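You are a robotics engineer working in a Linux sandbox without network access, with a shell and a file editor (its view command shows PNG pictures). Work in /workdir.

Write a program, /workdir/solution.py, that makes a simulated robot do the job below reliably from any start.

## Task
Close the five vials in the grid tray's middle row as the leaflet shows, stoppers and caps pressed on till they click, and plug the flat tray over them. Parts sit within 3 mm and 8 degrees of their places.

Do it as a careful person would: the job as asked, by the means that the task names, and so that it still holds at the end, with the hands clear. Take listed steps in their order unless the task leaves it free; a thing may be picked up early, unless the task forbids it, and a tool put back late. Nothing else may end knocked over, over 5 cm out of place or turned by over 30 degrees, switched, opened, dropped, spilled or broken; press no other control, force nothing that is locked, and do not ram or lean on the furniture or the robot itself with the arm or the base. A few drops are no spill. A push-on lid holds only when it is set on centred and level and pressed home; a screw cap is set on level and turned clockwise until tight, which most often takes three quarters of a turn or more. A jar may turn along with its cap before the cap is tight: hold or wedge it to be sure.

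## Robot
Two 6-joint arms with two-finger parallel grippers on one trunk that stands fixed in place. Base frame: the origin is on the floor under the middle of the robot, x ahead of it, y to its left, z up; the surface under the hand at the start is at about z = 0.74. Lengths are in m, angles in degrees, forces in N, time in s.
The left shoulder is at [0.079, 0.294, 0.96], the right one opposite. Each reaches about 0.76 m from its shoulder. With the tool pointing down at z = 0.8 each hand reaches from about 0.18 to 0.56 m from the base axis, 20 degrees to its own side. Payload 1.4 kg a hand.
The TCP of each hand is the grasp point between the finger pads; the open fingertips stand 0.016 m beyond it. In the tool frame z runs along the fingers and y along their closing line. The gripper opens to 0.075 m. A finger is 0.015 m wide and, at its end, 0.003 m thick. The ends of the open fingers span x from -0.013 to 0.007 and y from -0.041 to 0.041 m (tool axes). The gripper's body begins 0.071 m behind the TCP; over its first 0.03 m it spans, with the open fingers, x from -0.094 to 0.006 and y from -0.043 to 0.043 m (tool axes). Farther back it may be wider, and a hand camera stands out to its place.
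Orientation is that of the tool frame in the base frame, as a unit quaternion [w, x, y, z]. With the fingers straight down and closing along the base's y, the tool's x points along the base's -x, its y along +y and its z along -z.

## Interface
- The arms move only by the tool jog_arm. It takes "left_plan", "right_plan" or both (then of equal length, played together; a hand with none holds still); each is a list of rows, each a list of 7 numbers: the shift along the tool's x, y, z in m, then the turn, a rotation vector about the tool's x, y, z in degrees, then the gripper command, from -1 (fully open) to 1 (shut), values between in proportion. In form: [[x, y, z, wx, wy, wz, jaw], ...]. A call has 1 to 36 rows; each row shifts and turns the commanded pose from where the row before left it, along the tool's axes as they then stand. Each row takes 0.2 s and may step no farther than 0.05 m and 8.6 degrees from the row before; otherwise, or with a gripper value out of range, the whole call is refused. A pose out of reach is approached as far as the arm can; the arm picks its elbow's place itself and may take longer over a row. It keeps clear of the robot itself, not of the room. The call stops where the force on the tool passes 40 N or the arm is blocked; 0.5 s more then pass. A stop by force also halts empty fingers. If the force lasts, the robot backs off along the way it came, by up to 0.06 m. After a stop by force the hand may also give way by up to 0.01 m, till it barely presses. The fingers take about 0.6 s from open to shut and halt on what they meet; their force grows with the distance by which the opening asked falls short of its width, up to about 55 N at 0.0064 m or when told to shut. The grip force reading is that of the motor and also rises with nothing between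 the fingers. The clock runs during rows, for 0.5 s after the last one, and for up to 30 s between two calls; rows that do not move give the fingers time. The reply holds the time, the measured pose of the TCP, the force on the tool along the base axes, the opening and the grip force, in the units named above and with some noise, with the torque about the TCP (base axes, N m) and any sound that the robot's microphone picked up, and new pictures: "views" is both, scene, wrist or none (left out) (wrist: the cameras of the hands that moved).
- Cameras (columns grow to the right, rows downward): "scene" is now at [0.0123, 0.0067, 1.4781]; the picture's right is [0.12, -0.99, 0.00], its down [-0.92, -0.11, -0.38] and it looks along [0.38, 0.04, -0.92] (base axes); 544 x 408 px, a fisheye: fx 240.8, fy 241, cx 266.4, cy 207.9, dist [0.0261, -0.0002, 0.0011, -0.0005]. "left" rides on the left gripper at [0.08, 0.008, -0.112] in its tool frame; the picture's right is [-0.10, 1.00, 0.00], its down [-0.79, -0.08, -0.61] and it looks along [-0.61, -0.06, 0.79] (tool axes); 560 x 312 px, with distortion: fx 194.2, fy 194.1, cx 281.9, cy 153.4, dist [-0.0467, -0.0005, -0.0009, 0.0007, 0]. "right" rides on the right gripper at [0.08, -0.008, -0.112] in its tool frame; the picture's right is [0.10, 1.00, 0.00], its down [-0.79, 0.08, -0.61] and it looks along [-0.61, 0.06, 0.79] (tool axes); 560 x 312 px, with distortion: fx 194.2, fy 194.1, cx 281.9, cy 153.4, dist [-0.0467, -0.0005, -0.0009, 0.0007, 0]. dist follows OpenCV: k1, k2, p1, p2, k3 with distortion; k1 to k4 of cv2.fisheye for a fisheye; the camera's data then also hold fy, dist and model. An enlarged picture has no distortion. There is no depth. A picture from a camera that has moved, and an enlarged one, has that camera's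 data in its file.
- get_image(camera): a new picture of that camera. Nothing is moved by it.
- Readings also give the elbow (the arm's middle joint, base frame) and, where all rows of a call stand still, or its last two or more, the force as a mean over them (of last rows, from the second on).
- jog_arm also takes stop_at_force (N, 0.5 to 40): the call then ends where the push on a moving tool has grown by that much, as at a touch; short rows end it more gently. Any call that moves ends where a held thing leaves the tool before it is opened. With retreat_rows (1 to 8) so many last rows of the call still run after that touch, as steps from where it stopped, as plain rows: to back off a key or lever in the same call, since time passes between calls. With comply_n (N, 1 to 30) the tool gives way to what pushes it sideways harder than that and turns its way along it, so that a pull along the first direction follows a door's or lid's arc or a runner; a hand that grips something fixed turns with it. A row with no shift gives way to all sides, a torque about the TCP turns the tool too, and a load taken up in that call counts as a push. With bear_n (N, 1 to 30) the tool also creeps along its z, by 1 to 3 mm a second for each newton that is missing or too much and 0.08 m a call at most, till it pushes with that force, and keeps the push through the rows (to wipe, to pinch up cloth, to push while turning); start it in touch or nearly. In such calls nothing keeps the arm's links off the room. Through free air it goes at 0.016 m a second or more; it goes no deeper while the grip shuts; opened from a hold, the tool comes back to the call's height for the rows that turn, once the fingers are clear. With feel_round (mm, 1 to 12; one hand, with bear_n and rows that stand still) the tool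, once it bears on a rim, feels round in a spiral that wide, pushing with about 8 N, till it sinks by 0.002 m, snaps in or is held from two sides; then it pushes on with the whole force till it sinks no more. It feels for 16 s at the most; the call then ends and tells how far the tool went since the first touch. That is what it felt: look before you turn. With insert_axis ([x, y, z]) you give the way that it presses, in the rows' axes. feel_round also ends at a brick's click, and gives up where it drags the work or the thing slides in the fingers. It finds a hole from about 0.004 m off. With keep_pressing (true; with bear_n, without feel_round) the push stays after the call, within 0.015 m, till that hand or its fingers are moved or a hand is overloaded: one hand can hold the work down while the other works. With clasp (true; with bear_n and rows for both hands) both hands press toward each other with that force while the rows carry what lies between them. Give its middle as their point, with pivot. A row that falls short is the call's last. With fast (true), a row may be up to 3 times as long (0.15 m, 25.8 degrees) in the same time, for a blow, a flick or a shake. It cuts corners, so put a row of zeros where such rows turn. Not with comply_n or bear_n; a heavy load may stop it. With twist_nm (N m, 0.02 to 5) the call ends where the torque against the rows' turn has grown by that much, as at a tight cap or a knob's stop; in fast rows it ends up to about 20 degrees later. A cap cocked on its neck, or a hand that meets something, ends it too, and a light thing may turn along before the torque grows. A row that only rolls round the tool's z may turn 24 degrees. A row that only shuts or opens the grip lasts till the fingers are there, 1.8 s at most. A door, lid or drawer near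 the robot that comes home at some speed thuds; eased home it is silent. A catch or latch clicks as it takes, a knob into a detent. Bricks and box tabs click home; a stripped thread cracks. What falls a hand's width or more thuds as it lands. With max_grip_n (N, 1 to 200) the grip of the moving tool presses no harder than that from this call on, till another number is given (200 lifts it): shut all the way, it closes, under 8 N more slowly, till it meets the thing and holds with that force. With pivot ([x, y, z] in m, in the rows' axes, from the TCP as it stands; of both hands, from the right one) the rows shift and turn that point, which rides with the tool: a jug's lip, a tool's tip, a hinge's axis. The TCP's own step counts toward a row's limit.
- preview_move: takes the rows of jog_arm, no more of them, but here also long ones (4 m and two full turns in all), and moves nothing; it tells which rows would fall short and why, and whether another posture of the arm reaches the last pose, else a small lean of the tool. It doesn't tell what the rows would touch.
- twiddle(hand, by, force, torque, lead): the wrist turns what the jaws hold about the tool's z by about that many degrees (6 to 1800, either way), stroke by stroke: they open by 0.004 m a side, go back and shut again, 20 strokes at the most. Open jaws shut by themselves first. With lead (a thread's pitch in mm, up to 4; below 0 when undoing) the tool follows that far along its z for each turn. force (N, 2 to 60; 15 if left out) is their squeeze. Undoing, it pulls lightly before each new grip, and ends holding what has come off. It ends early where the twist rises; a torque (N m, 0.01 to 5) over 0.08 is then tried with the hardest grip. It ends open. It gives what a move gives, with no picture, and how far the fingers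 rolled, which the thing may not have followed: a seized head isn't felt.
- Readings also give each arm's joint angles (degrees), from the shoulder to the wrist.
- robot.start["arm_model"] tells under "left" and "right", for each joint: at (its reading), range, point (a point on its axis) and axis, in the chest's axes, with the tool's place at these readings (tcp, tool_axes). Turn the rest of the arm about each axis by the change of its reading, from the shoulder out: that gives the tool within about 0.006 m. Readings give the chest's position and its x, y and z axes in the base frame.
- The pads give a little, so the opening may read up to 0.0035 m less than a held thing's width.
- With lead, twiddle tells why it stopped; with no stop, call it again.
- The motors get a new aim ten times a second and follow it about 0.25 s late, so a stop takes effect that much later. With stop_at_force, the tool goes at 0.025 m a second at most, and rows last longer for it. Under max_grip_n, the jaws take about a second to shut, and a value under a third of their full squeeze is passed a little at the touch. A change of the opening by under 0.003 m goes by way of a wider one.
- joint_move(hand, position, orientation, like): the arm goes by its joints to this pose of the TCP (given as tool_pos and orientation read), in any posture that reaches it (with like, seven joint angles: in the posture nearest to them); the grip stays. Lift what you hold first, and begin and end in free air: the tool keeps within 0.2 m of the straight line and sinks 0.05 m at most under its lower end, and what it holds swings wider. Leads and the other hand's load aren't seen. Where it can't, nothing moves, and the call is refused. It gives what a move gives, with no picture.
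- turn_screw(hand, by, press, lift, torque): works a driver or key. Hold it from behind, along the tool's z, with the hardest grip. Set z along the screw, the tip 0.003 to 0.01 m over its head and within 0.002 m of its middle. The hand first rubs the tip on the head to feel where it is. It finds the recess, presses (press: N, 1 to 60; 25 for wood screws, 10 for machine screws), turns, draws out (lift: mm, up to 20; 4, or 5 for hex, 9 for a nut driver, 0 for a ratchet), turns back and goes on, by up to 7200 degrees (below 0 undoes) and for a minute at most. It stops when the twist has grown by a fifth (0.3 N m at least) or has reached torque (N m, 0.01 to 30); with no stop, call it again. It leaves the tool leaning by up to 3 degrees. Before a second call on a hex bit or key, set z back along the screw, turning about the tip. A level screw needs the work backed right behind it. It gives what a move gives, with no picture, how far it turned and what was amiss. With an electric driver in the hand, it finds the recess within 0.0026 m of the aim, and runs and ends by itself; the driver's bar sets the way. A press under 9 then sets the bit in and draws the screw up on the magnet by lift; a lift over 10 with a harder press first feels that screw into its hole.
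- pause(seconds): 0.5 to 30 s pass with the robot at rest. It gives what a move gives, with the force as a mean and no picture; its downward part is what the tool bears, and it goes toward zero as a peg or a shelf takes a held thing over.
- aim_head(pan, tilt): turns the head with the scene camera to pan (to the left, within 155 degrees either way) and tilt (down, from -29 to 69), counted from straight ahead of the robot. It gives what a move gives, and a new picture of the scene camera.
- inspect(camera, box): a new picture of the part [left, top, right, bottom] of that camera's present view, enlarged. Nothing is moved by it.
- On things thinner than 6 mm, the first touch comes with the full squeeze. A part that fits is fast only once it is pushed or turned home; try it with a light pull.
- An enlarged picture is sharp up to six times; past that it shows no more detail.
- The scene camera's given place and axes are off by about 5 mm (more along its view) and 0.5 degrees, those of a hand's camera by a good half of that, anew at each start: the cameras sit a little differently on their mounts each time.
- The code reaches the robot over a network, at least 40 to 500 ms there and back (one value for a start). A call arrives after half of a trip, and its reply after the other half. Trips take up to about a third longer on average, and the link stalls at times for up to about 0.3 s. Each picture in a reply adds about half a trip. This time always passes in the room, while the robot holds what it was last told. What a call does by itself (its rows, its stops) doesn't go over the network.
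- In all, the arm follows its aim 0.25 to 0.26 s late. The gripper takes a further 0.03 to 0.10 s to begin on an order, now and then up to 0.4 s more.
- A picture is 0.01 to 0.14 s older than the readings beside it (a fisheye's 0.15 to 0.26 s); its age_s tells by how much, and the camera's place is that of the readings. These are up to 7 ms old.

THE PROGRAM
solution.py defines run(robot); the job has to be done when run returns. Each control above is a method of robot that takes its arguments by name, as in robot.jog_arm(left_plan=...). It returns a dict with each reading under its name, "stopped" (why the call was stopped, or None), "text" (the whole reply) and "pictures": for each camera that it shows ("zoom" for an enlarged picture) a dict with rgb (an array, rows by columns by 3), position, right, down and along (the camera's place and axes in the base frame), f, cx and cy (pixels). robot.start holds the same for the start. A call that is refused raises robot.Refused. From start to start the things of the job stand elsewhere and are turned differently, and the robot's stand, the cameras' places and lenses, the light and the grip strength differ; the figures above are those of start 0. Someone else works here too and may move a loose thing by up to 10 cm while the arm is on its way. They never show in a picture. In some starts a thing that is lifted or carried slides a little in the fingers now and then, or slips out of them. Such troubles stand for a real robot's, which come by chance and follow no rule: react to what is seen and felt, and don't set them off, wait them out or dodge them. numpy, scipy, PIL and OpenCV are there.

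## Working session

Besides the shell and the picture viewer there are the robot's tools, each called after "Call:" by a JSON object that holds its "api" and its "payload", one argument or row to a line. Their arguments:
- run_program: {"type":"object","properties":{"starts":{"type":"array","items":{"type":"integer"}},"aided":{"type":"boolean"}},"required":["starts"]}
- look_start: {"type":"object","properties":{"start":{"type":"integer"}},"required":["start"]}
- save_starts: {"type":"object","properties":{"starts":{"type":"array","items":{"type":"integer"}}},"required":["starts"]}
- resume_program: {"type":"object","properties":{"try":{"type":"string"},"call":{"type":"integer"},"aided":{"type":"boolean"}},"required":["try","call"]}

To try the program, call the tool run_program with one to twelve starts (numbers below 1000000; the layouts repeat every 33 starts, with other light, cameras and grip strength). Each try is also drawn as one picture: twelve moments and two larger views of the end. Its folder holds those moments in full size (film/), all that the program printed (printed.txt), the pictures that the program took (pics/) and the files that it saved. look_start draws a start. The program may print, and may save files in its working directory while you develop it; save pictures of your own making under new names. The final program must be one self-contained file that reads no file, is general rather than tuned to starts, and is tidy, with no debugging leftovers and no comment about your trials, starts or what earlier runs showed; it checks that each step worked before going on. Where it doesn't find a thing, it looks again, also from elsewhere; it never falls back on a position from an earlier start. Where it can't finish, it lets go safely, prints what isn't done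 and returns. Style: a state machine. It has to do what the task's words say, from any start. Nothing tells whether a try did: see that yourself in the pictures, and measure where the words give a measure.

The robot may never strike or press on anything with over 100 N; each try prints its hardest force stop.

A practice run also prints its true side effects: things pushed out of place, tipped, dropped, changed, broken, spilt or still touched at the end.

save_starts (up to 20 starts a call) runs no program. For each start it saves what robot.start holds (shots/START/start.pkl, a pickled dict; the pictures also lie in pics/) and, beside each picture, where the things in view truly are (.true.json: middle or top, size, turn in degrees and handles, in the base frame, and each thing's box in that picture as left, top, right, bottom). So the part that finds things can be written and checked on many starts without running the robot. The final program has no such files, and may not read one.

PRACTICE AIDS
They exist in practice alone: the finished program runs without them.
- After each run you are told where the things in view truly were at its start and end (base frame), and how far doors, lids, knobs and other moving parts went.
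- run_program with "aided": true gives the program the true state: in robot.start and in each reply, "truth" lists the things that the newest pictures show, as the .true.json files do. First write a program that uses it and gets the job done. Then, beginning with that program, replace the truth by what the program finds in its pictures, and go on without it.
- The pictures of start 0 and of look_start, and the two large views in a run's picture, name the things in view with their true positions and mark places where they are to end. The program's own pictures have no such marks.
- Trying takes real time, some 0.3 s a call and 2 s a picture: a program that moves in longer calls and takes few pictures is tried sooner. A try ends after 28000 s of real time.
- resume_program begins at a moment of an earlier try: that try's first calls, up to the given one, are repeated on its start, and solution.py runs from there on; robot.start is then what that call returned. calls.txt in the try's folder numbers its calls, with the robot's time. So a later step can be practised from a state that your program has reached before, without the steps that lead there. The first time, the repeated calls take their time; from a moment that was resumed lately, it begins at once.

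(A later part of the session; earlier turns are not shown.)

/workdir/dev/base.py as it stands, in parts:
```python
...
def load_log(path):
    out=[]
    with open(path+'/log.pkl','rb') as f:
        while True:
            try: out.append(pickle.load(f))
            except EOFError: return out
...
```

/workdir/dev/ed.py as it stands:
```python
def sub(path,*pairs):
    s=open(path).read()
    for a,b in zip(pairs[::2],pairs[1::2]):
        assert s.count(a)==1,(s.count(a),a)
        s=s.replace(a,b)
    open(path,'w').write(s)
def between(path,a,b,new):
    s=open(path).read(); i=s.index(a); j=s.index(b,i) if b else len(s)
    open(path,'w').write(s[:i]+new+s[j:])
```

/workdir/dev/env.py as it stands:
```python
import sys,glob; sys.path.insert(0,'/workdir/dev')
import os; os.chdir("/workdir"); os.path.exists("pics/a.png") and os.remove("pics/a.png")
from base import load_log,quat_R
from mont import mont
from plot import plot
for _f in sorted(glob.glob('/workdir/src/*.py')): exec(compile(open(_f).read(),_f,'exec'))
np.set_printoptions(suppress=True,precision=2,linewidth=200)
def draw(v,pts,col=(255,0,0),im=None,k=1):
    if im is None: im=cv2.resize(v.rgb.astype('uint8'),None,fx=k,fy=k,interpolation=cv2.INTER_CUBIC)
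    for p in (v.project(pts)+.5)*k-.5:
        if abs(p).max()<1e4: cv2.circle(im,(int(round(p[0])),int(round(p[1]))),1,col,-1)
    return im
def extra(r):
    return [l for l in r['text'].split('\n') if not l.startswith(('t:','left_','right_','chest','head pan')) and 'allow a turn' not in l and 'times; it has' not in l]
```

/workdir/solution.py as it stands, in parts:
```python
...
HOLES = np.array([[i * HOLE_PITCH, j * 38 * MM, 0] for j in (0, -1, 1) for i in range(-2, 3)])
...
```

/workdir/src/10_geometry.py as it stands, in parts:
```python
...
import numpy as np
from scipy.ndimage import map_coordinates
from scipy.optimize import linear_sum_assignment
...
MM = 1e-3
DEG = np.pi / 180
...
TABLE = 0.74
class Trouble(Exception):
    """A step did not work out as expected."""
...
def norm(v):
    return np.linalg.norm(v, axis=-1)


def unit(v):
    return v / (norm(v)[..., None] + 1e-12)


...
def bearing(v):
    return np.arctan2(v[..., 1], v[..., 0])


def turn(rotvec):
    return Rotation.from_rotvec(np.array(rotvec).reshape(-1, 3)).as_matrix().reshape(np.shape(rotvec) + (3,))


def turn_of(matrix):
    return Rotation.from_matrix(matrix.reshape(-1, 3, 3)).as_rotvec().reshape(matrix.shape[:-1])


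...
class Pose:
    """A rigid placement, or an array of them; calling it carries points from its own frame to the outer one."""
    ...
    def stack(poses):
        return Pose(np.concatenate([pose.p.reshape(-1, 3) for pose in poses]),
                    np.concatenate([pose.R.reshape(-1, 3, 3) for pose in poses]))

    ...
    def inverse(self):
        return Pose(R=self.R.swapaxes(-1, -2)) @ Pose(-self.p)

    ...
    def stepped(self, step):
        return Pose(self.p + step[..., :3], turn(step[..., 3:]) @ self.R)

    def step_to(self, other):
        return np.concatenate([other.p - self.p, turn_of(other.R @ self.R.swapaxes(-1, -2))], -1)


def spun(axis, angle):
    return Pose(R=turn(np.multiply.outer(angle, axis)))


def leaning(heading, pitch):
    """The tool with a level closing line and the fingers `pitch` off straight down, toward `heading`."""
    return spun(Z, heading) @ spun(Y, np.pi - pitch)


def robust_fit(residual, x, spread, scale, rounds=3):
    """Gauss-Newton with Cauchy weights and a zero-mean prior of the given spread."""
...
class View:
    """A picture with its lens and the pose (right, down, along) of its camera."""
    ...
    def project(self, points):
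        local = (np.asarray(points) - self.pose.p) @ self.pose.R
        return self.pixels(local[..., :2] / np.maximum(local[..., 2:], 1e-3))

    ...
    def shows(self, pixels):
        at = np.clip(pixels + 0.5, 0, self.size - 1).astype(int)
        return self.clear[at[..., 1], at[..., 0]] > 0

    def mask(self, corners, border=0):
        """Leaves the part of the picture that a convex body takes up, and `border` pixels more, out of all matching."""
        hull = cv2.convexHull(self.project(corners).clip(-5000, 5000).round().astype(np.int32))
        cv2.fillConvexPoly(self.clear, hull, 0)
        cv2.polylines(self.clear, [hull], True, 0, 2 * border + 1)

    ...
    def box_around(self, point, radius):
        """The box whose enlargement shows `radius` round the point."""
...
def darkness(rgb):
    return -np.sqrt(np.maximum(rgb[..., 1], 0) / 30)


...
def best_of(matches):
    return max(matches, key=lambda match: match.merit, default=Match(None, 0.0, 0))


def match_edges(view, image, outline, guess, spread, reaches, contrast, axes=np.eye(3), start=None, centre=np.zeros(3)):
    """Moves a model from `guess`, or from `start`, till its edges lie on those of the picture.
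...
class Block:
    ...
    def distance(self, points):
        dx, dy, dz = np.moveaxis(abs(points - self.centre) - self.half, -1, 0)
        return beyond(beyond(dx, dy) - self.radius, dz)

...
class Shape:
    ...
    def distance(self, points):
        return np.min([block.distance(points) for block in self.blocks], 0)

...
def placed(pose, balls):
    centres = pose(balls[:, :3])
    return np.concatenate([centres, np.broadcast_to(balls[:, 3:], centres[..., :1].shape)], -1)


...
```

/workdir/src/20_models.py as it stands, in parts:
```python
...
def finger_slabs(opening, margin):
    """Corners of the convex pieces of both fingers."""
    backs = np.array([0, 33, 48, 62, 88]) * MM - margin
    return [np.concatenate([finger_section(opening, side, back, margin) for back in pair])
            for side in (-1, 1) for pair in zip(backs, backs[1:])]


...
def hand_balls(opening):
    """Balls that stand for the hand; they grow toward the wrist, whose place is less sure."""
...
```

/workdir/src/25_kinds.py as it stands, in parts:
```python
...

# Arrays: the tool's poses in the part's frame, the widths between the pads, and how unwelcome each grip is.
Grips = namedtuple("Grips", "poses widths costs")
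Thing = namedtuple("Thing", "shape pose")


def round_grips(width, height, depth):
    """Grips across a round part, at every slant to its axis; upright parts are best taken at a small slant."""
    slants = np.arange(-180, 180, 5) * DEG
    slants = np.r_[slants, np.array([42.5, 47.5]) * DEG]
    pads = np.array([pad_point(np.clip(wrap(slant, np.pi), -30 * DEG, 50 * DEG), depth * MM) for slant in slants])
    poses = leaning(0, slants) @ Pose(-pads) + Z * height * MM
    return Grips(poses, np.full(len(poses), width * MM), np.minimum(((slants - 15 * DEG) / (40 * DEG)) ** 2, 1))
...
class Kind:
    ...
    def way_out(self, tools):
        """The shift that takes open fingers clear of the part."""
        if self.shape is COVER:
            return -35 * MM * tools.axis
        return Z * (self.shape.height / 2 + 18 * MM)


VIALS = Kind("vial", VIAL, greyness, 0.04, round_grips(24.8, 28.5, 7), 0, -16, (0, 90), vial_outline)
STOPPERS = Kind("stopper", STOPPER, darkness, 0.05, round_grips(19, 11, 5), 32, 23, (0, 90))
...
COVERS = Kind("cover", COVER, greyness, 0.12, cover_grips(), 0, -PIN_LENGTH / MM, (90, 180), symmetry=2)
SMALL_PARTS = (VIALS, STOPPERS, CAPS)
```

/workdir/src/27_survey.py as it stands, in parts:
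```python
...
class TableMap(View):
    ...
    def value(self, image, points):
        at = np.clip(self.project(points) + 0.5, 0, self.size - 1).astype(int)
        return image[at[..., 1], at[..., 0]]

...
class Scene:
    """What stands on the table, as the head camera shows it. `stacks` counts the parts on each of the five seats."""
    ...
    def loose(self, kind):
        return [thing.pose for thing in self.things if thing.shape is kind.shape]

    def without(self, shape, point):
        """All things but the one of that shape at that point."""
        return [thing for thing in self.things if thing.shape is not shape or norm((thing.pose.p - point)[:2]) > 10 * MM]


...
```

```bash
cd /workdir && cat > src/30_arm.py <<'E'


# ---------------------------------------------------------------- arms

SHOULDER, UPPER_ARM, FOREARM, WRIST = 0.02 * X, 0.264 * Z, 0.245 * X + 0.06 * Z, 0.074 * X
LINKS = ((Z, SHOULDER), (Y, UPPER_ARM), (Y, FOREARM), (Y, WRIST), (Z, 0 * X), (X, 0 * X))
FLANGE = spun(Y, np.pi / 2) @ Pose([0.044, 0, 0.1663])
LOWEST_ANGLES = np.array([-135, -12, -60, -83, -72, -112]) * DEG
HIGHEST_ANGLES = np.array([135, 110, 62, 83, 72, 112]) * DEG


def link_frames(angles):
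    """The frames at the ends of an arm's links, from its base."""
    steps = (spun(axis, angle) @ Pose(link) for (axis, link), angle in zip(LINKS, np.moveaxis(angles, -1, 0)))
    return list(itertools.accumulate(steps, Pose.__matmul__))


def joint_angles(tool):
    """The angles, elbow up, for a tool pose given from the arm's base; out of reach the arm comes out straight."""
    wrist = tool @ FLANGE.inverse
    swing = bearing(wrist.p)
    wrist = spun(Z, -swing) @ wrist
    R = wrist.R
    pitch, roll = np.arctan2(-R[..., 2, 0], R[..., 0, 0]), np.arctan2(-R[..., 1, 2], R[..., 1, 1])
    span = wrist.p - SHOULDER - spun(Y, pitch)(WRIST)
    upper, fore = norm(UPPER_ARM), norm(FOREARM)
    bend = np.arccos(np.clip((norm(span) ** 2 - upper ** 2 - fore ** 2) / (2 * upper * fore), -1, 1))
    shoulder = np.arctan2(span[..., 0], span[..., 2]) - np.arctan2(fore * np.sin(bend), upper + fore * np.cos(bend))
    elbow = bend - np.arctan2(FOREARM[0], FOREARM[2])
    return np.stack([swing, shoulder, elbow, pitch - shoulder - elbow, np.arcsin(R[..., 1, 0].clip(-1, 1)), roll], -1)


def slack(angles):
    """How far the joints are from the nearest end of their ranges."""
    return np.minimum(angles - LOWEST_ANGLES, HIGHEST_ANGLES - angles).min(-1)


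def rows_between(start, goal, jaw, pace):
    shift, spin = goal.p - start.p, turn_of(start.R.T @ goal.R)
    count = int(np.ceil(max(1, norm(shift) / pace, norm(spin) / min(8 * DEG, 5 * pace))))
    return [[*map(float, shift @ start.R @ turn(spin * i / count) / count), *map(float, spin / count / DEG), jaw]
            for i in range(count)]


class Kinematics:
    """Where the tool truly is at the angles that the motors read.

    The errors are: the joints' zeros, their sag, a shift and turn at the tool, and those of the head camera's frame.
    """
    SPREAD = np.r_[np.array([1.2, 1.5, 1.5, 3, 2, 3, 0.6, 0.6, 0.6, 0.4, 0.5]) * DEG,
                   [0.7 * MM] * 3, [0.3 * DEG] * 3, 8 * MM, 8 * MM, 2 * MM, 0.4 * DEG]
    USUAL_SAG = np.array([0.4, 0.3, 0.6, 0.9, 0.5]) * DEG

    def __init__(self, base, errors=0 * SPREAD):
        self.errors = errors
        self.base = spun(Z, errors[20]) @ Pose(base) + errors[17:20]
        self.tip = Pose().stepped(errors[11:17])

    def bend(self, angles):
        _, upper, elbow, wrist, yaw, _ = np.moveaxis(angles, -1, 0)
        fore, pitch = np.cos(upper + elbow - 0.24), upper + elbow + wrist
        k = self.errors[6:11] + self.USUAL_SAG
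        return self.errors[:6] + np.stack([0 * yaw, k[0] * np.sin(upper) + k[1] * fore, k[2] * fore,
                                           k[3] * np.cos(pitch) * np.cos(yaw), -k[4] * np.sin(pitch) * np.sin(yaw),
                                           0 * yaw], -1)

    def tool(self, angles):
        return self.base @ link_frames(angles + self.bend(angles))[-1] @ FLANGE @ self.tip

    def solve(self, tool):
        bent = joint_angles(self.base.inverse @ tool @ self.tip.inverse)
        return bent - self.bend(bent - self.bend(bent))

    def balls(self, angles, hand):
        """The balls of a hand, and some for the forearm, at each row of angles."""
        _, elbow, wrist, _, _, last = link_frames(angles + self.bend(angles))
        forearm = self.base(np.linspace(wrist.p, elbow.p, 6, axis=1)[:, :3])
        return np.concatenate([placed(self.base @ last @ FLANGE @ self.tip, hand),
                               np.insert(forearm, 3, 42 * MM, axis=2)], 1)


class Arm:
    """One arm, moved in true poses: a model fitted to its camera's pictures corrects the readings."""

    def __init__(self, robot, side):
        self.robot, self.side = robot, side
        joints = np.array(robot.start["arm_model"][side]["point"]) + robot.start["chest position"]
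        self.base = np.r_[joints[0, :2], joints[1, 2]]
        self.model = Kinematics(self.base)
        self.sightings, self.calibrated, self.snapped = [], False, False
        self.take(robot.start)
        self.aim, self.asked_opening = self.read, self.opening
        self.lens = robot.start["pictures"][side]
        self.given_mount = self.mount = self.read.inverse @ View(self.lens).pose
        outward = np.sign(self.base[1])
        self.park = leaning(65 * DEG * outward, 10 * DEG) + self.base + [0.1, 0.25 * outward, 0.04]

    def take(self, reply):
        w, x, y, z = reply[self.side + "_orientation"]
        self.read = Pose(reply[self.side + "_tool_pos"], Rotation.from_quat([x, y, z, w]).as_matrix())
        self.opening = reply[self.side + "_gripper_width"]
        self.force = np.array(reply.get(self.side + "_mean force", reply[self.side + "_ft_force"]))
        self.snapped |= any(sound in str(reply.get("heard")) for sound in ("snap", "click"))
        self.reply = reply

    @property
    def angles(self):
        return joint_angles(self.read + -self.base)

    @property
    def pose(self):
        return self.model.tool(self.angles)

    def reading(self, angles):
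        return link_frames(angles)[-1] @ FLANGE + self.base

    def learn(self, true_pose):
        """Refits the model with the tool's present true pose; gives the misses of all sightings."""
        self.sightings.append((self.angles, true_pose))
        angles, seen = np.array([each[0] for each in self.sightings]), Pose.stack([each[1] for each in self.sightings])
        weight = np.r_[[1 / MM] * 3, [4 / DEG] * 3]

        def misses(errors):
            return (Kinematics(self.base, errors).tool(angles).step_to(seen) * weight).ravel()

        for scale in (5.0, 1.2):
            self.model = Kinematics(self.base, robust_fit(misses, self.model.errors, Kinematics.SPREAD * scale, scale))
        return norm(self.model.tool(angles).p - seen.p)

    def drive(self, legs, rest=0, **options):
        """Takes the commanded pose through pairs of an aim and a pace, and then stands still for `rest` rows."""
        jaw, rows = float(np.clip(1 - 2 * self.asked_opening / FULLY_OPEN, -1, 1)), []
        for aim, pace in legs:
            rows += rows_between(self.aim, aim, jaw, pace)
            self.aim = aim
        rows += [[0, 0, 0, 0, 0, 0, jaw]] * rest
        for first in range(0, len(rows), 36):
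            self.take(self.robot.jog_arm(**{self.side + "_plan": rows[first:first + 36]}, **options))
            if self.reply["stopped"] or "out of reach" in self.reply["text"]:
                self.aim = self.read
                raise Trouble(f"the {self.side} arm stopped short ({self.reply['stopped'] or 'out of reach'})")

    def follow(self, route, rest=0):
        """Moves through free air along pairs of joint angles and a pace."""
        self.drive([(self.reading(angles), pace) for angles, pace in route], rest)
        self.aim = self.aim.stepped(0.3 * self.aim.step_to(self.read))

    def nudge(self, step, pace=6 * MM, rest=1):
        """Adds a shift, or a shift and a turn, to the commanded pose."""
        self.drive([(self.aim.stepped(np.r_[step, np.zeros(6 - len(step))]), pace)], rest)

    def slide(self, goal, pace=8 * MM, rest=1):
        """Moves straight to a pose near by."""
        self.nudge(self.read.step_to(self.reading(self.model.solve(goal))), pace, rest)

    def settle(self, goal, within, point=np.zeros(3), tries=6):
        """Corrects for the joints' friction till a point of the tool is where it would be at `goal`."""
        for _ in range(tries):
            miss, spin = goal(point) - self.pose(point), self.pose.step_to(goal)[3:]
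            if norm(miss / within) < 1 and norm(spin) < 1.2 * DEG:
                return
            self.nudge(np.r_[0.7 * miss, 0.4 * spin])

    def grip(self, opening, force=200):
        self.asked_opening = min(opening, FULLY_OPEN)
        self.drive([], 3, max_grip_n=force)

    def as_view(self, picture):
        view = View(picture)
        self.read = view.pose @ self.given_mount.inverse
        view.tool = self.pose
        view.pose = view.tool @ self.mount
        for slab in finger_slabs(self.opening, 0.8 * MM):
            view.mask(view.tool(slab))
        return view

    def look(self):
        return self.as_view(self.robot.get_image(camera=self.side)["pictures"][self.side])

    def enlarge(self, point, radius):
        box = View(self.lens, self.pose @ self.mount).box_around(point, radius)
        return self.robot.inspect(camera=self.side, box=box)["pictures"]["zoom"]

    def look_at(self, point, radius):
        return self.as_view(self.enlarge(point, radius))

    def find_mount(self):
        """Finds where the camera sits from a picture of the open fingertips."""
        view = View(self.enlarge(self.pose(Z * 8 * MM), 32 * MM), self.given_mount)
        match = best_of(match_edges(view, darkness(view.rgb), fingertips_outline, Pose(shift * MM * X),
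                                    [0.02] * 3 + [0.5 * DEG] * 3, (6 * MM, 3 * MM, MM, 0, 0), 0.12) for shift in (0, 4, -4))
        if match.share > 0.6:
            self.mount = match.pose.inverse @ self.given_mount
        return match.share > 0.6
E
cat > src/40_planning.py <<'E'


# ---------------------------------------------------------------- routes and grips

ROOMY = 60 * MM
FINGER_PLAY = 14 * MM


def clearance(balls, things, most=ROOMY):
    """The least gap, up to `most`, between each set of balls and the things."""
    centres, radii = balls[..., :3], balls[..., 3]
    low, high = (centres - radii[..., None]).min(1) - most, (centres + radii[..., None]).max(1) + most
    gaps = np.full(len(balls), most)
    for shape, pose in things:
        corners = pose(shape.points)
        near = ((low < corners.max(0)) & (high > corners.min(0))).all(1)
        gaps[near] = np.minimum(gaps[near], (shape.distance(pose.inverse(centres[near])) - radii[near]).min(1))
    return gaps


def headroom(balls):
    return (balls[..., 2] - balls[..., 3]).min(1) - TABLE


def raised(arm, angles, level):
    """The angles that have the tool at least at that level, and no nearer the arm's base than need be."""
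    tool = arm.model.tool(angles)
    pulls = np.outer(np.r_[0:0.2:0.015, 0:-0.1:-0.02], unit((arm.base - tool.p) * [1, 1, 0]))
    options = arm.model.solve(tool + pulls + Z * max(level - tool.p[2], 0))
    return next(iter(options[slack(options) >= min(slack(angles) - 1e-3, 0)]), angles)


def find_route(arm, goal, things, hand, margin):
    """The lowest way to `goal` that keeps `margin` from all things but near its ends, else the one that is least tight."""
    ends, routes = (arm.angles, arm.model.solve(goal)), []
    for level, inward in itertools.product(TABLE + np.array([0, 0.09, 0.12, 0.15, 0.19, 0.25, 0.33]), (0, 0.25)):
        first, last = (raised(arm, end, level) for end in ends)
        middle = raised(arm, (first + last) / 2 + inward * np.array([0, -1, 1, 0, 0, 0]), level)
        corners = np.array([ends[0], first, middle.clip(LOWEST_ANGLES, HIGHEST_ANGLES), last, ends[1]])
        angles = np.concatenate([np.linspace(a, b, 2 + int(abs(b - a).max() / DEG)) for a, b in zip(corners, corners[1:])])
        balls = arm.model.balls(angles, hand)
        way = np.r_[0, np.cumsum(norm(np.diff(balls[..., :3], axis=0)).max(1))]
        gaps = np.minimum(clearance(balls, things), headroom(balls))
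        wanted = np.minimum(margin, np.minimum(gaps[0] + 0.2 * way, gaps[-1] + 0.2 * (way[-1] - way)))
        routes.append(((wanted - gaps).max(), angles, way, gaps))
        if routes[-1][0] < 2 * MM:
            break
    _, angles, way, gaps = min(routes, key=lambda route: route[0])
    if gaps.min() < min(0, gaps[0], gaps[-1]) - 2 * MM:
        raise Trouble(f"there is no free way for the {arm.side} arm")
    paces = np.clip(0.55 * minimum_filter1d(gaps, 7), 7 * MM, 30 * MM)
    rows = np.r_[0, np.cumsum(np.diff(way) / paces[1:])]
    marks = np.linspace(0, rows[-1], 2 + int(rows[-1]))[1:]
    return [(each, 45 * MM) for each in np.stack([np.interp(marks, rows, joint) for joint in angles.T], 1)]


def travel(arm, goal, things, load=np.zeros((0, 4)), margin=22 * MM, rest=2):
    hand = np.r_[hand_balls(max(arm.opening, arm.asked_opening)), load]
    arm.follow(find_route(arm, goal, things, hand, margin), rest)


def lookouts(arm, points, things, margin, random):
    """Joint angles, of many kinds, at which the hand is in free air and its camera has most of the points in sight."""
    count, middle = 4000, points.mean(0)
    heading, pitch, roll = random.uniform([-50, 0, -75], [50, 70, 75], (count, 3)).T * DEG
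    tools = leaning(bearing(middle - arm.base) + heading, pitch) @ spun(Z, roll)
    tools += middle - (tools @ arm.mount @ Pose(random.uniform([-0.08, -0.09, 0.16], [0.08, 0.02, 0.3], (count, 3)))).p
    angles = arm.model.solve(tools)
    tools, angles = tools[slack(angles) > 5 * DEG], angles[slack(angles) > 5 * DEG]
    view = View(arm.lens, arm.mount)
    for slab in finger_slabs(FULLY_OPEN, MM):
        view.mask(slab)
    balls = arm.model.balls(angles, hand_balls(FULLY_OPEN))
    return angles[(view.shows(view.project(tools.inverse(points))).mean(1) > 0.8)
                  & (unit(tools(arm.mount.p) - middle)[:, 2] > 0.45)
                  & (np.minimum(clearance(balls, things), headroom(balls)) >= margin)]


# Who takes the part, from where, how and how wide; then where it goes, and to which seat (None: onto the table).
Plan = namedtuple("Plan", "cost arm part grip width target seat")


class Planner:
    """Chooses arm and grip for parts of one kind, by way of the table where no single grip will do."""
    EASY = 7.0
    REGRIP_COST = 3.0

    def __init__(self, scene, kind, random, noise):
        self.scene, self.kind, self.random, self.noise = scene, kind, random, noise

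    def efforts(self, arm, poses, grips, things):
        """For each pose of the part and each grip, at the best of the part's like turns: the cost and the part's pose."""
        parts = poses[:, None, None] @ self.kind.turns[None, None]
        tools = parts @ grips.poses[None, :, None]
        costs = self.noise * self.random.random(tools.p.shape[:-1])
        for each in (tools, tools + self.kind.way_out(tools)):
            for width in np.unique(grips.widths):
                open_ones = np.isfinite(costs) & (grips.widths == width)[:, None]
                costs[open_ones] += self.awkwardness(arm, each[open_ones], min(width + FINGER_PLAY, FULLY_OPEN), things) / 2
        return costs.min(2), poses[:, None] @ self.kind.turns[costs.argmin(2)]

    @staticmethod
    def awkwardness(arm, tools, opening, things):
        """Grows as the joints near their ends and the hand nears the things; infinite where a pose cannot be taken."""
        costs, hand = np.full(len(tools), np.inf), hand_balls(opening)
        angles = arm.model.solve(tools)
        able = np.flatnonzero(slack(angles) > 0)
        balls = arm.model.balls(angles[able], hand)
        able, balls = able[headroom(balls) > 0], balls[headroom(balls) > 0]
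        gaps = np.minimum(clearance(balls, things, 25 * MM), headroom(balls[:, -HAND_BODY_BALLS:]))
        costs[able] = np.where(gaps > 0, 6 * np.exp(-gaps / (5 * MM)) + 3 * np.exp(-slack(angles[able]) / (8 * DEG)), np.inf)
        return costs

    def direct(self, holds, targets, things):
        """The best plan for each hold and each target. A hold is (arm, part, grips, costs of taking them, part's poses)."""
        plans = []
        for arm, grips, costs, parts in holds:
            ...
E
python3 - <<'E'
import sys; sys.path.insert(0,'/workdir/dev')
from ed import *
sub('/workdir/src/10_geometry.py','import map_coordinates','import map_coordinates, minimum_filter1d')
between('/workdir/src/40_planning.py','    def direct(self',None,'''    def reaches(self, arms, poses, grips):
        """The ways of every arm to have the part at each of the poses."""
        return [[Reach(arm, grips, *(each[0] for each in self.efforts(arm, pose[None], grips, self.scene.without(pose.p))))
                 for arm in arms] for pose in poses]

    @staticmethod
    def direct(takes, gives, seat):
        """The best plan in which one arm keeps one grip."""
        plans = []
        for take, give in itertools.product(takes, gives):
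            if take.arm is give.arm:
                costs = take.costs + take.grips.costs + give.costs
                best = costs.argmin()
                plans.append(Plan(costs[best], take.arm, take.parts[best], take.grips.only(best), give.parts[best], seat))
        return min(plans, key=cost_of)

    def free_places(self, things):
        """Random poses in which the part could lie on the table."""
        count, chart, rests = 6000, self.scene.map, Pose.stack(self.kind.rests)
        poses = spun(Z, self.random.uniform(0, 2 * np.pi, count)) @ rests[self.random.integers(len(rests), size=count)]
        poses += self.random.uniform([0.25, -0.4, TABLE], [0.62, 0.4, TABLE], (count, 3))
        balls = placed(poses, self.kind.shape.balls)
        on_table = chart.value(cv2.erode(chart.top, np.ones((41, 41))), balls[..., :3] * [1, 1, 0] + Z * TABLE).all(1)
        return poses[on_table][clearance(balls[on_table], things, 20 * MM) >= 20 * MM][:3000 // (len(self.kind.turns) + 8)]

    def likeliest(self, reach):
        """A few of the cheapest grips, with their costs."""
        costs = reach.costs + reach.grips.costs
        few = np.argsort(costs + 2 * self.random.random(len(costs)))[:120 // (len(self.kind.turns) + 2) + 6]
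        return few, costs[few]

    def by_the_table(self, takes, gives):
        """The first leg of the best plan in which the part is set down once."""
        things = self.scene.without(takes[0].parts[0].p)
        places, plans = self.free_places(things), [NO_PLAN]
        onward = np.full(len(places), np.inf)
        for give in gives:
            few, costs = self.likeliest(give)
            onward = np.minimum(onward, (self.efforts(give.arm, places, give.grips.only(few), things)[0] + costs).min(1))
        places, onward = places[np.isfinite(onward)], onward[np.isfinite(onward)]
        for take in takes if len(places) else ():
            few, costs = self.likeliest(take)
            efforts, targets = self.efforts(take.arm, places, take.grips.only(few), things)
            totals = efforts + costs + (onward + places.tilt + self.REGRIP_COST)[:, None]
            place, grip = np.unravel_index(totals.argmin(), totals.shape)
            plans.append(Plan(totals.min(), take.arm, take.parts[few[grip]], take.grips.only(few[grip]), targets[place, grip], None))
        return min(plans, key=cost_of)

    def choose(self, arms, parts, seats):
        """The next move, given the loose parts' poses and a dict of the seats that wait for one."""
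        takes, gives = self.reaches(arms, parts, self.kind.grips), self.reaches(arms, seats.values(), self.kind.grips)
        plans = [[self.direct(take, give, seat) for give, seat in zip(gives, seats)] for take in takes]
        costs = np.array([[plan.cost for plan in row] for row in plans])
        part, seat = min(zip(*linear_sum_assignment(costs.clip(0, 2 * self.EASY))), key=costs.__getitem__)
        return self.improved(plans[part][seat], takes[part], gives[seat])

    def improved(self, plan, takes, gives):
        for patience in range(4):
            if plan.cost > self.EASY + 1.5 * patience:
                plan = min(plan, self.by_the_table(takes, gives), key=cost_of)
        return plan
''')
sub('/workdir/src/40_planning.py','''# Who takes the part, from where, how and how wide; then where it goes, and to which seat (None: onto the table).
Plan = namedtuple("Plan", "cost arm part grip width target seat")
''','''# For each of the grips: what it costs the arm at one place, and how the part's frame is best turned there.
Reach = namedtuple("Reach", "arm grips costs parts")
# Who takes the part, from where and how; then where it goes, and to which seat (None: onto the table).
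Plan = namedtuple("Plan", "cost arm part grip target seat")
NO_PLAN = Plan(np.inf, None, None, None, None, None)


def cost_of(plan):
    return plan.cost
''','''headroom(balls[:, -HAND_BODY_BALLS:]))''','''headroom(balls[:, np.flatnonzero(hand[:, 2] < -30 * MM)]))''')
sub('/workdir/src/25_kinds.py','''# Arrays: the tool's poses in the part's frame, the widths between the pads, and how unwelcome each grip is.
Grips = namedtuple("Grips", "poses widths costs")
Thing = namedtuple("Thing", "shape pose")
''','''Thing = namedtuple("Thing", "shape pose")


class Grips(namedtuple("Grips", "poses widths costs")):
    """Arrays: the tool's poses in the part's frame, the widths between the pads, and how unwelcome each grip is."""

    def only(self, index):
        return Grips(*(each[index] for each in self))
''','''0, -16, (0, 90), vial_outline''','''0, -16, (0,), vial_outline''')
sub('/workdir/src/27_survey.py','''    def without(self, shape, point):
        """All things but the one of that shape at that point."""
        return [thing for thing in self.things if thing.shape is not shape or norm((thing.pose.p - point)[:2]) > 10 * MM]
''','''    def without(self, point):
        """All things but the part that stands at that point, or the vial under it."""
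        return [thing for thing in self.things
                if norm(thing.pose(Z * 25 * MM * (thing.shape is CLOSED_VIAL)) - point) > 4 * MM or thing.shape is STAND]
''')
E
cat > dev/t11.py <<'E'
from env import *
import time,pickle
class R: pass
for s in [int(a) for a in sys.argv[2:]] or (0,1,2,3,4,5,7,8,9,10,14,16):
    L=load_log(f'runs/005_start{s}'); R.start=L[0][2]
    V=[View(L[2][2]['pictures']['scene'])]+[View(r['pictures']['zoom']) for n,k,r in L[3:9]]
    S=Scene(V,np.zeros(5)); A=[Arm(R,h) for h in ('left','right')]; rng=np.random.default_rng(0)
    print(s,'tray',S.tray.p,'lookouts',[len(lookouts(a,S.tray(HOLES),S.things,m,rng)) for a in A for m in (.06,.035)])
    for kind in SMALL_PARTS:
        seats={i:S.tray@Pose(HOLES[i]+Z*kind.home) for i in range(5)}; out=[]; t0=time.time()
        while seats and 's' in sys.argv[1]:
            p=Planner(S,kind,rng,0).choose(A,S.loose(kind),seats)
            if not np.isfinite(p.cost): out.append('NONE'); break
            out.append(f'{p.arm.side[0]}{p.seat}:{p.cost:.1f}/{180-p.grip.poses.tilt/DEG:.0f}')
            S.things=S.without(p.part.p)
            if p.seat is None: S.things.append(Thing(kind.shape,p.target))
            else:
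                del seats[p.seat]
                if kind is VIALS: S.things.append(Thing(CLOSED_VIAL,S.tray@Pose(HOLES[p.seat])))
        S.things=[t for t in S.things if t.shape is not kind.shape]
        if out: print('   ',kind.name,*out,round(time.time()-t0,1))
    if 'c' in sys.argv[1]:
        S.things+=[Thing(CLOSED_VIAL,S.tray@Pose(h)) for h in HOLES[:5]]
        for i in range(3):
            t0=time.time(); p=Planner(S,COVERS,rng,0).choose(A,S.loose(COVERS),{0:S.tray@Pose(Z*COVERS.home)})
            if not np.isfinite(p.cost): print('    cover NONE',S.loose(COVERS)[0].tilt/DEG); break
            print(f'    cover {p.arm.side} {p.cost:.1f} tilt {p.part.tilt/DEG:.0f}->{p.target.tilt/DEG:.0f} grip',p.grip.poses.p*1e3,p.grip.poses.axis,(p.arm.model.solve(p.part@p.grip.poses)/DEG).round(),(p.arm.model.solve(p.target@p.grip.poses)/DEG).round(),round(time.time()-t0,1))
            if p.seat is not None: break
            S.things=S.without(p.part.p)+[Thing(COVER,p.target)]
E
export OMP_NUM_THREADS=1; (python3 dev/t11.py s 0 2 5 16 > /tmp/a.txt 2>&1 &) ; python3 dev/t11.py c; sleep 20; cat /tmp/a.txt
```

```text
0 tray [ 0.51 -0.03  0.77] lookouts [394, 685, 577, 925]
    cover NONE 179.83969902666163
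1 tray [ 0.57 -0.02  0.77] lookouts [307, 537, 370, 653]
    cover right 6.4 tilt 90->90 grip [  9.52 -24.9   60.65] [-0.64  0.77  0.  ] [-10.  54. -16.  12.  16. -19.] [ 48.  51. -12.  19.  27. -38.] 0.7
    cover left 3.8 tilt 90->0 grip [ 67.   -32.    60.65] [0. 1. 0.] [-39.  42.  -2.  49.   0.  48.] [-55.  81. -23. -60.  55.  90.] 0.1
2 tray [0.61 0.02 0.77] lookouts [197, 388, 160, 337]
    cover right 8.1 tilt 4->90 grip [-11.61 -23.05  60.65] [0.77 0.64 0.  ] [-17.  74.  -4. -66.  57.  84.] [ 44.  43.  13. -16.  15. -13.] 0.7
    cover left 3.8 tilt 90->0 grip [ 69.76 -27.58  60.65] [-0.17  0.98  0.  ] [ -9.  48.  -9.  53. -10. -72.] [-49.  88. -40. -50.  59.  90.] 0.2
3 tray [0.61 0.07 0.77] lookouts [340, 553, 164, 266]
    cover NONE 7.326783704307074
4 tray [0.53 0.06 0.77] lookouts [583, 865, 364, 575]
    cover left 7.3 tilt 1->0 grip [ 69.76 -27.58  60.65] [-0.17  0.98  0.  ] [-49.  78.  -7. -74. -34.  89.] [-52.  75.  -6. -70.  66.  90.] 0.8
5 tray [0.48 0.06 0.77] lookouts [585, 970, 443, 790]
    cover left 14.3 tilt 4->90 grip [ 13.36 -20.87  60.65] [-0.87  0.5   0.  ] [-53.  80. -10. -75.  23. -91.] [-54.  50.   7. -25. -26.  16.] 2.5
    cover right 2.7 tilt 90->0 grip [-23.   -28.    60.65] [0. 1. 0.] [ 4. 19. 37. 33.  0. 88.] [ 62.  74.  -5. -71. -64. -90.] 0.1
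7 tray [0.53 0.08 0.77] lookouts [553, 890, 305, 536]
    cover left 7.2 tilt 1->0 grip [102.76 -31.58  60.65] [-0.17  0.98  0.  ] [-51.  76.  -5. -72. -27.  89.] [-55.  73.   0. -74.  62.  90.] 0.9
8 tray [0.61 0.08 0.77] lookouts [364, 574, 129, 234]
    cover left 8.9 tilt 180->90 grip [-122.67   -2.5    27.38] [0.22 0.84 0.5 ] [-32.  63. -23.  -5. -35.  24.] [-69.  54.  -5.  30.  32.  79.] 1.1
    cover right 1.6 tilt 90->0 grip [-23.   -32.    60.65] [0. 1. 0.] [ 29.  36.   9.  44.  -0. -92.] [ 52.  89. -42. -49. -51. -90.] 0.2
9 tray [ 0.51 -0.09  0.77] lookouts [326, 570, 713, 1089]
    cover NONE 163.86684756165866
10 tray [ 0.63 -0.07  0.77] lookouts [91, 195, 278, 452]
    cover right 9.8 tilt 3->0 grip [ 56.48 -24.9   60.65] [0.64 0.77 0.  ] [-27.  75.  -7. -69.  63.  86.] [ 31.  71.   5. -77. -67.  90.] 1.2
14 tray [ 0.6  -0.02  0.77] lookouts [267, 426, 326, 507]
    cover left 6.3 tilt 4->0 grip [ 65.   -28.    60.65] [0. 1. 0.] [-43.  92. -40. -58. -42. -90.] [-45.  74.  -3. -72.  45. -90.] 0.1
16 tray [0.65 0.01 0.77] lookouts [136, 277, 113, 232]
    cover right 5.3 tilt 90->0 grip [-103.53  -31.38   60.65] [0.34 0.94 0.  ] [ 15.  66. -48.  51.  -8.  23.] [ 47.  85. -32. -54. -61.  90.] 0.2
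0 tray [ 0.51 -0.03  0.77] lookouts [394, 685, 577, 925]
    vial r0:1.5/20 r1:1.5/20 l4:1.5/20 l3:1.6/25 l2:2.2/45 2.4
    stopper r0:0.2/25 r1:0.2/20 l4:0.2/25 l3:0.4/25 l2:4.7/50 1.9
    cap l4:0.2/25 r0:0.2/25 r1:0.3/20 r2:0.3/25 l3:0.3/25 2.3
2 tray [0.61 0.02 0.77] lookouts [197, 388, 160, 337]
    vial r0:1.8/35 l4:1.7/35 l2:2.0/40 r1:2.5/45 l3:2.5/42 2.5
    stopper l4:0.7/35 r0:0.7/40 l3:1.1/40 r1:1.2/42 l2:1.3/42 1.7
    cap l4:0.7/40 r0:1.1/40 l3:1.2/40 r1:1.4/42 r2:1.8/48 1.5
5 tray [0.48 0.06 0.77] lookouts [585, 970, 443, 790]
    vial r0:1.5/20 l2:1.5/15 l3:1.5/15 r1:1.6/30 l4:2.2/10 3.0
    stopper l3:0.2/20 r0:0.3/25 l2:0.3/20 l4:0.7/15 l1:0.3/25 2.5
    cap r0:0.2/20 l3:0.2/20 l2:0.2/20 l1:0.2/20 l4:0.7/42 2.5
16 tray [0.65 0.01 0.77] lookouts [136, 277, 113, 232]
    vial l4:1.9/40 r0:2.0/42 l2:2.3/48 l3:2.7/45 r1:2.8/48 1.6
    stopper l4:0.9/40 r0:1.3/42 l3:1.5/45 r1:1.5/48 l2:2.3/50 1.4
    cap l4:0.9/40 r0:1.4/45 l3:1.6/45 r1:2.1/45 l2:2.6/48 1.3
```

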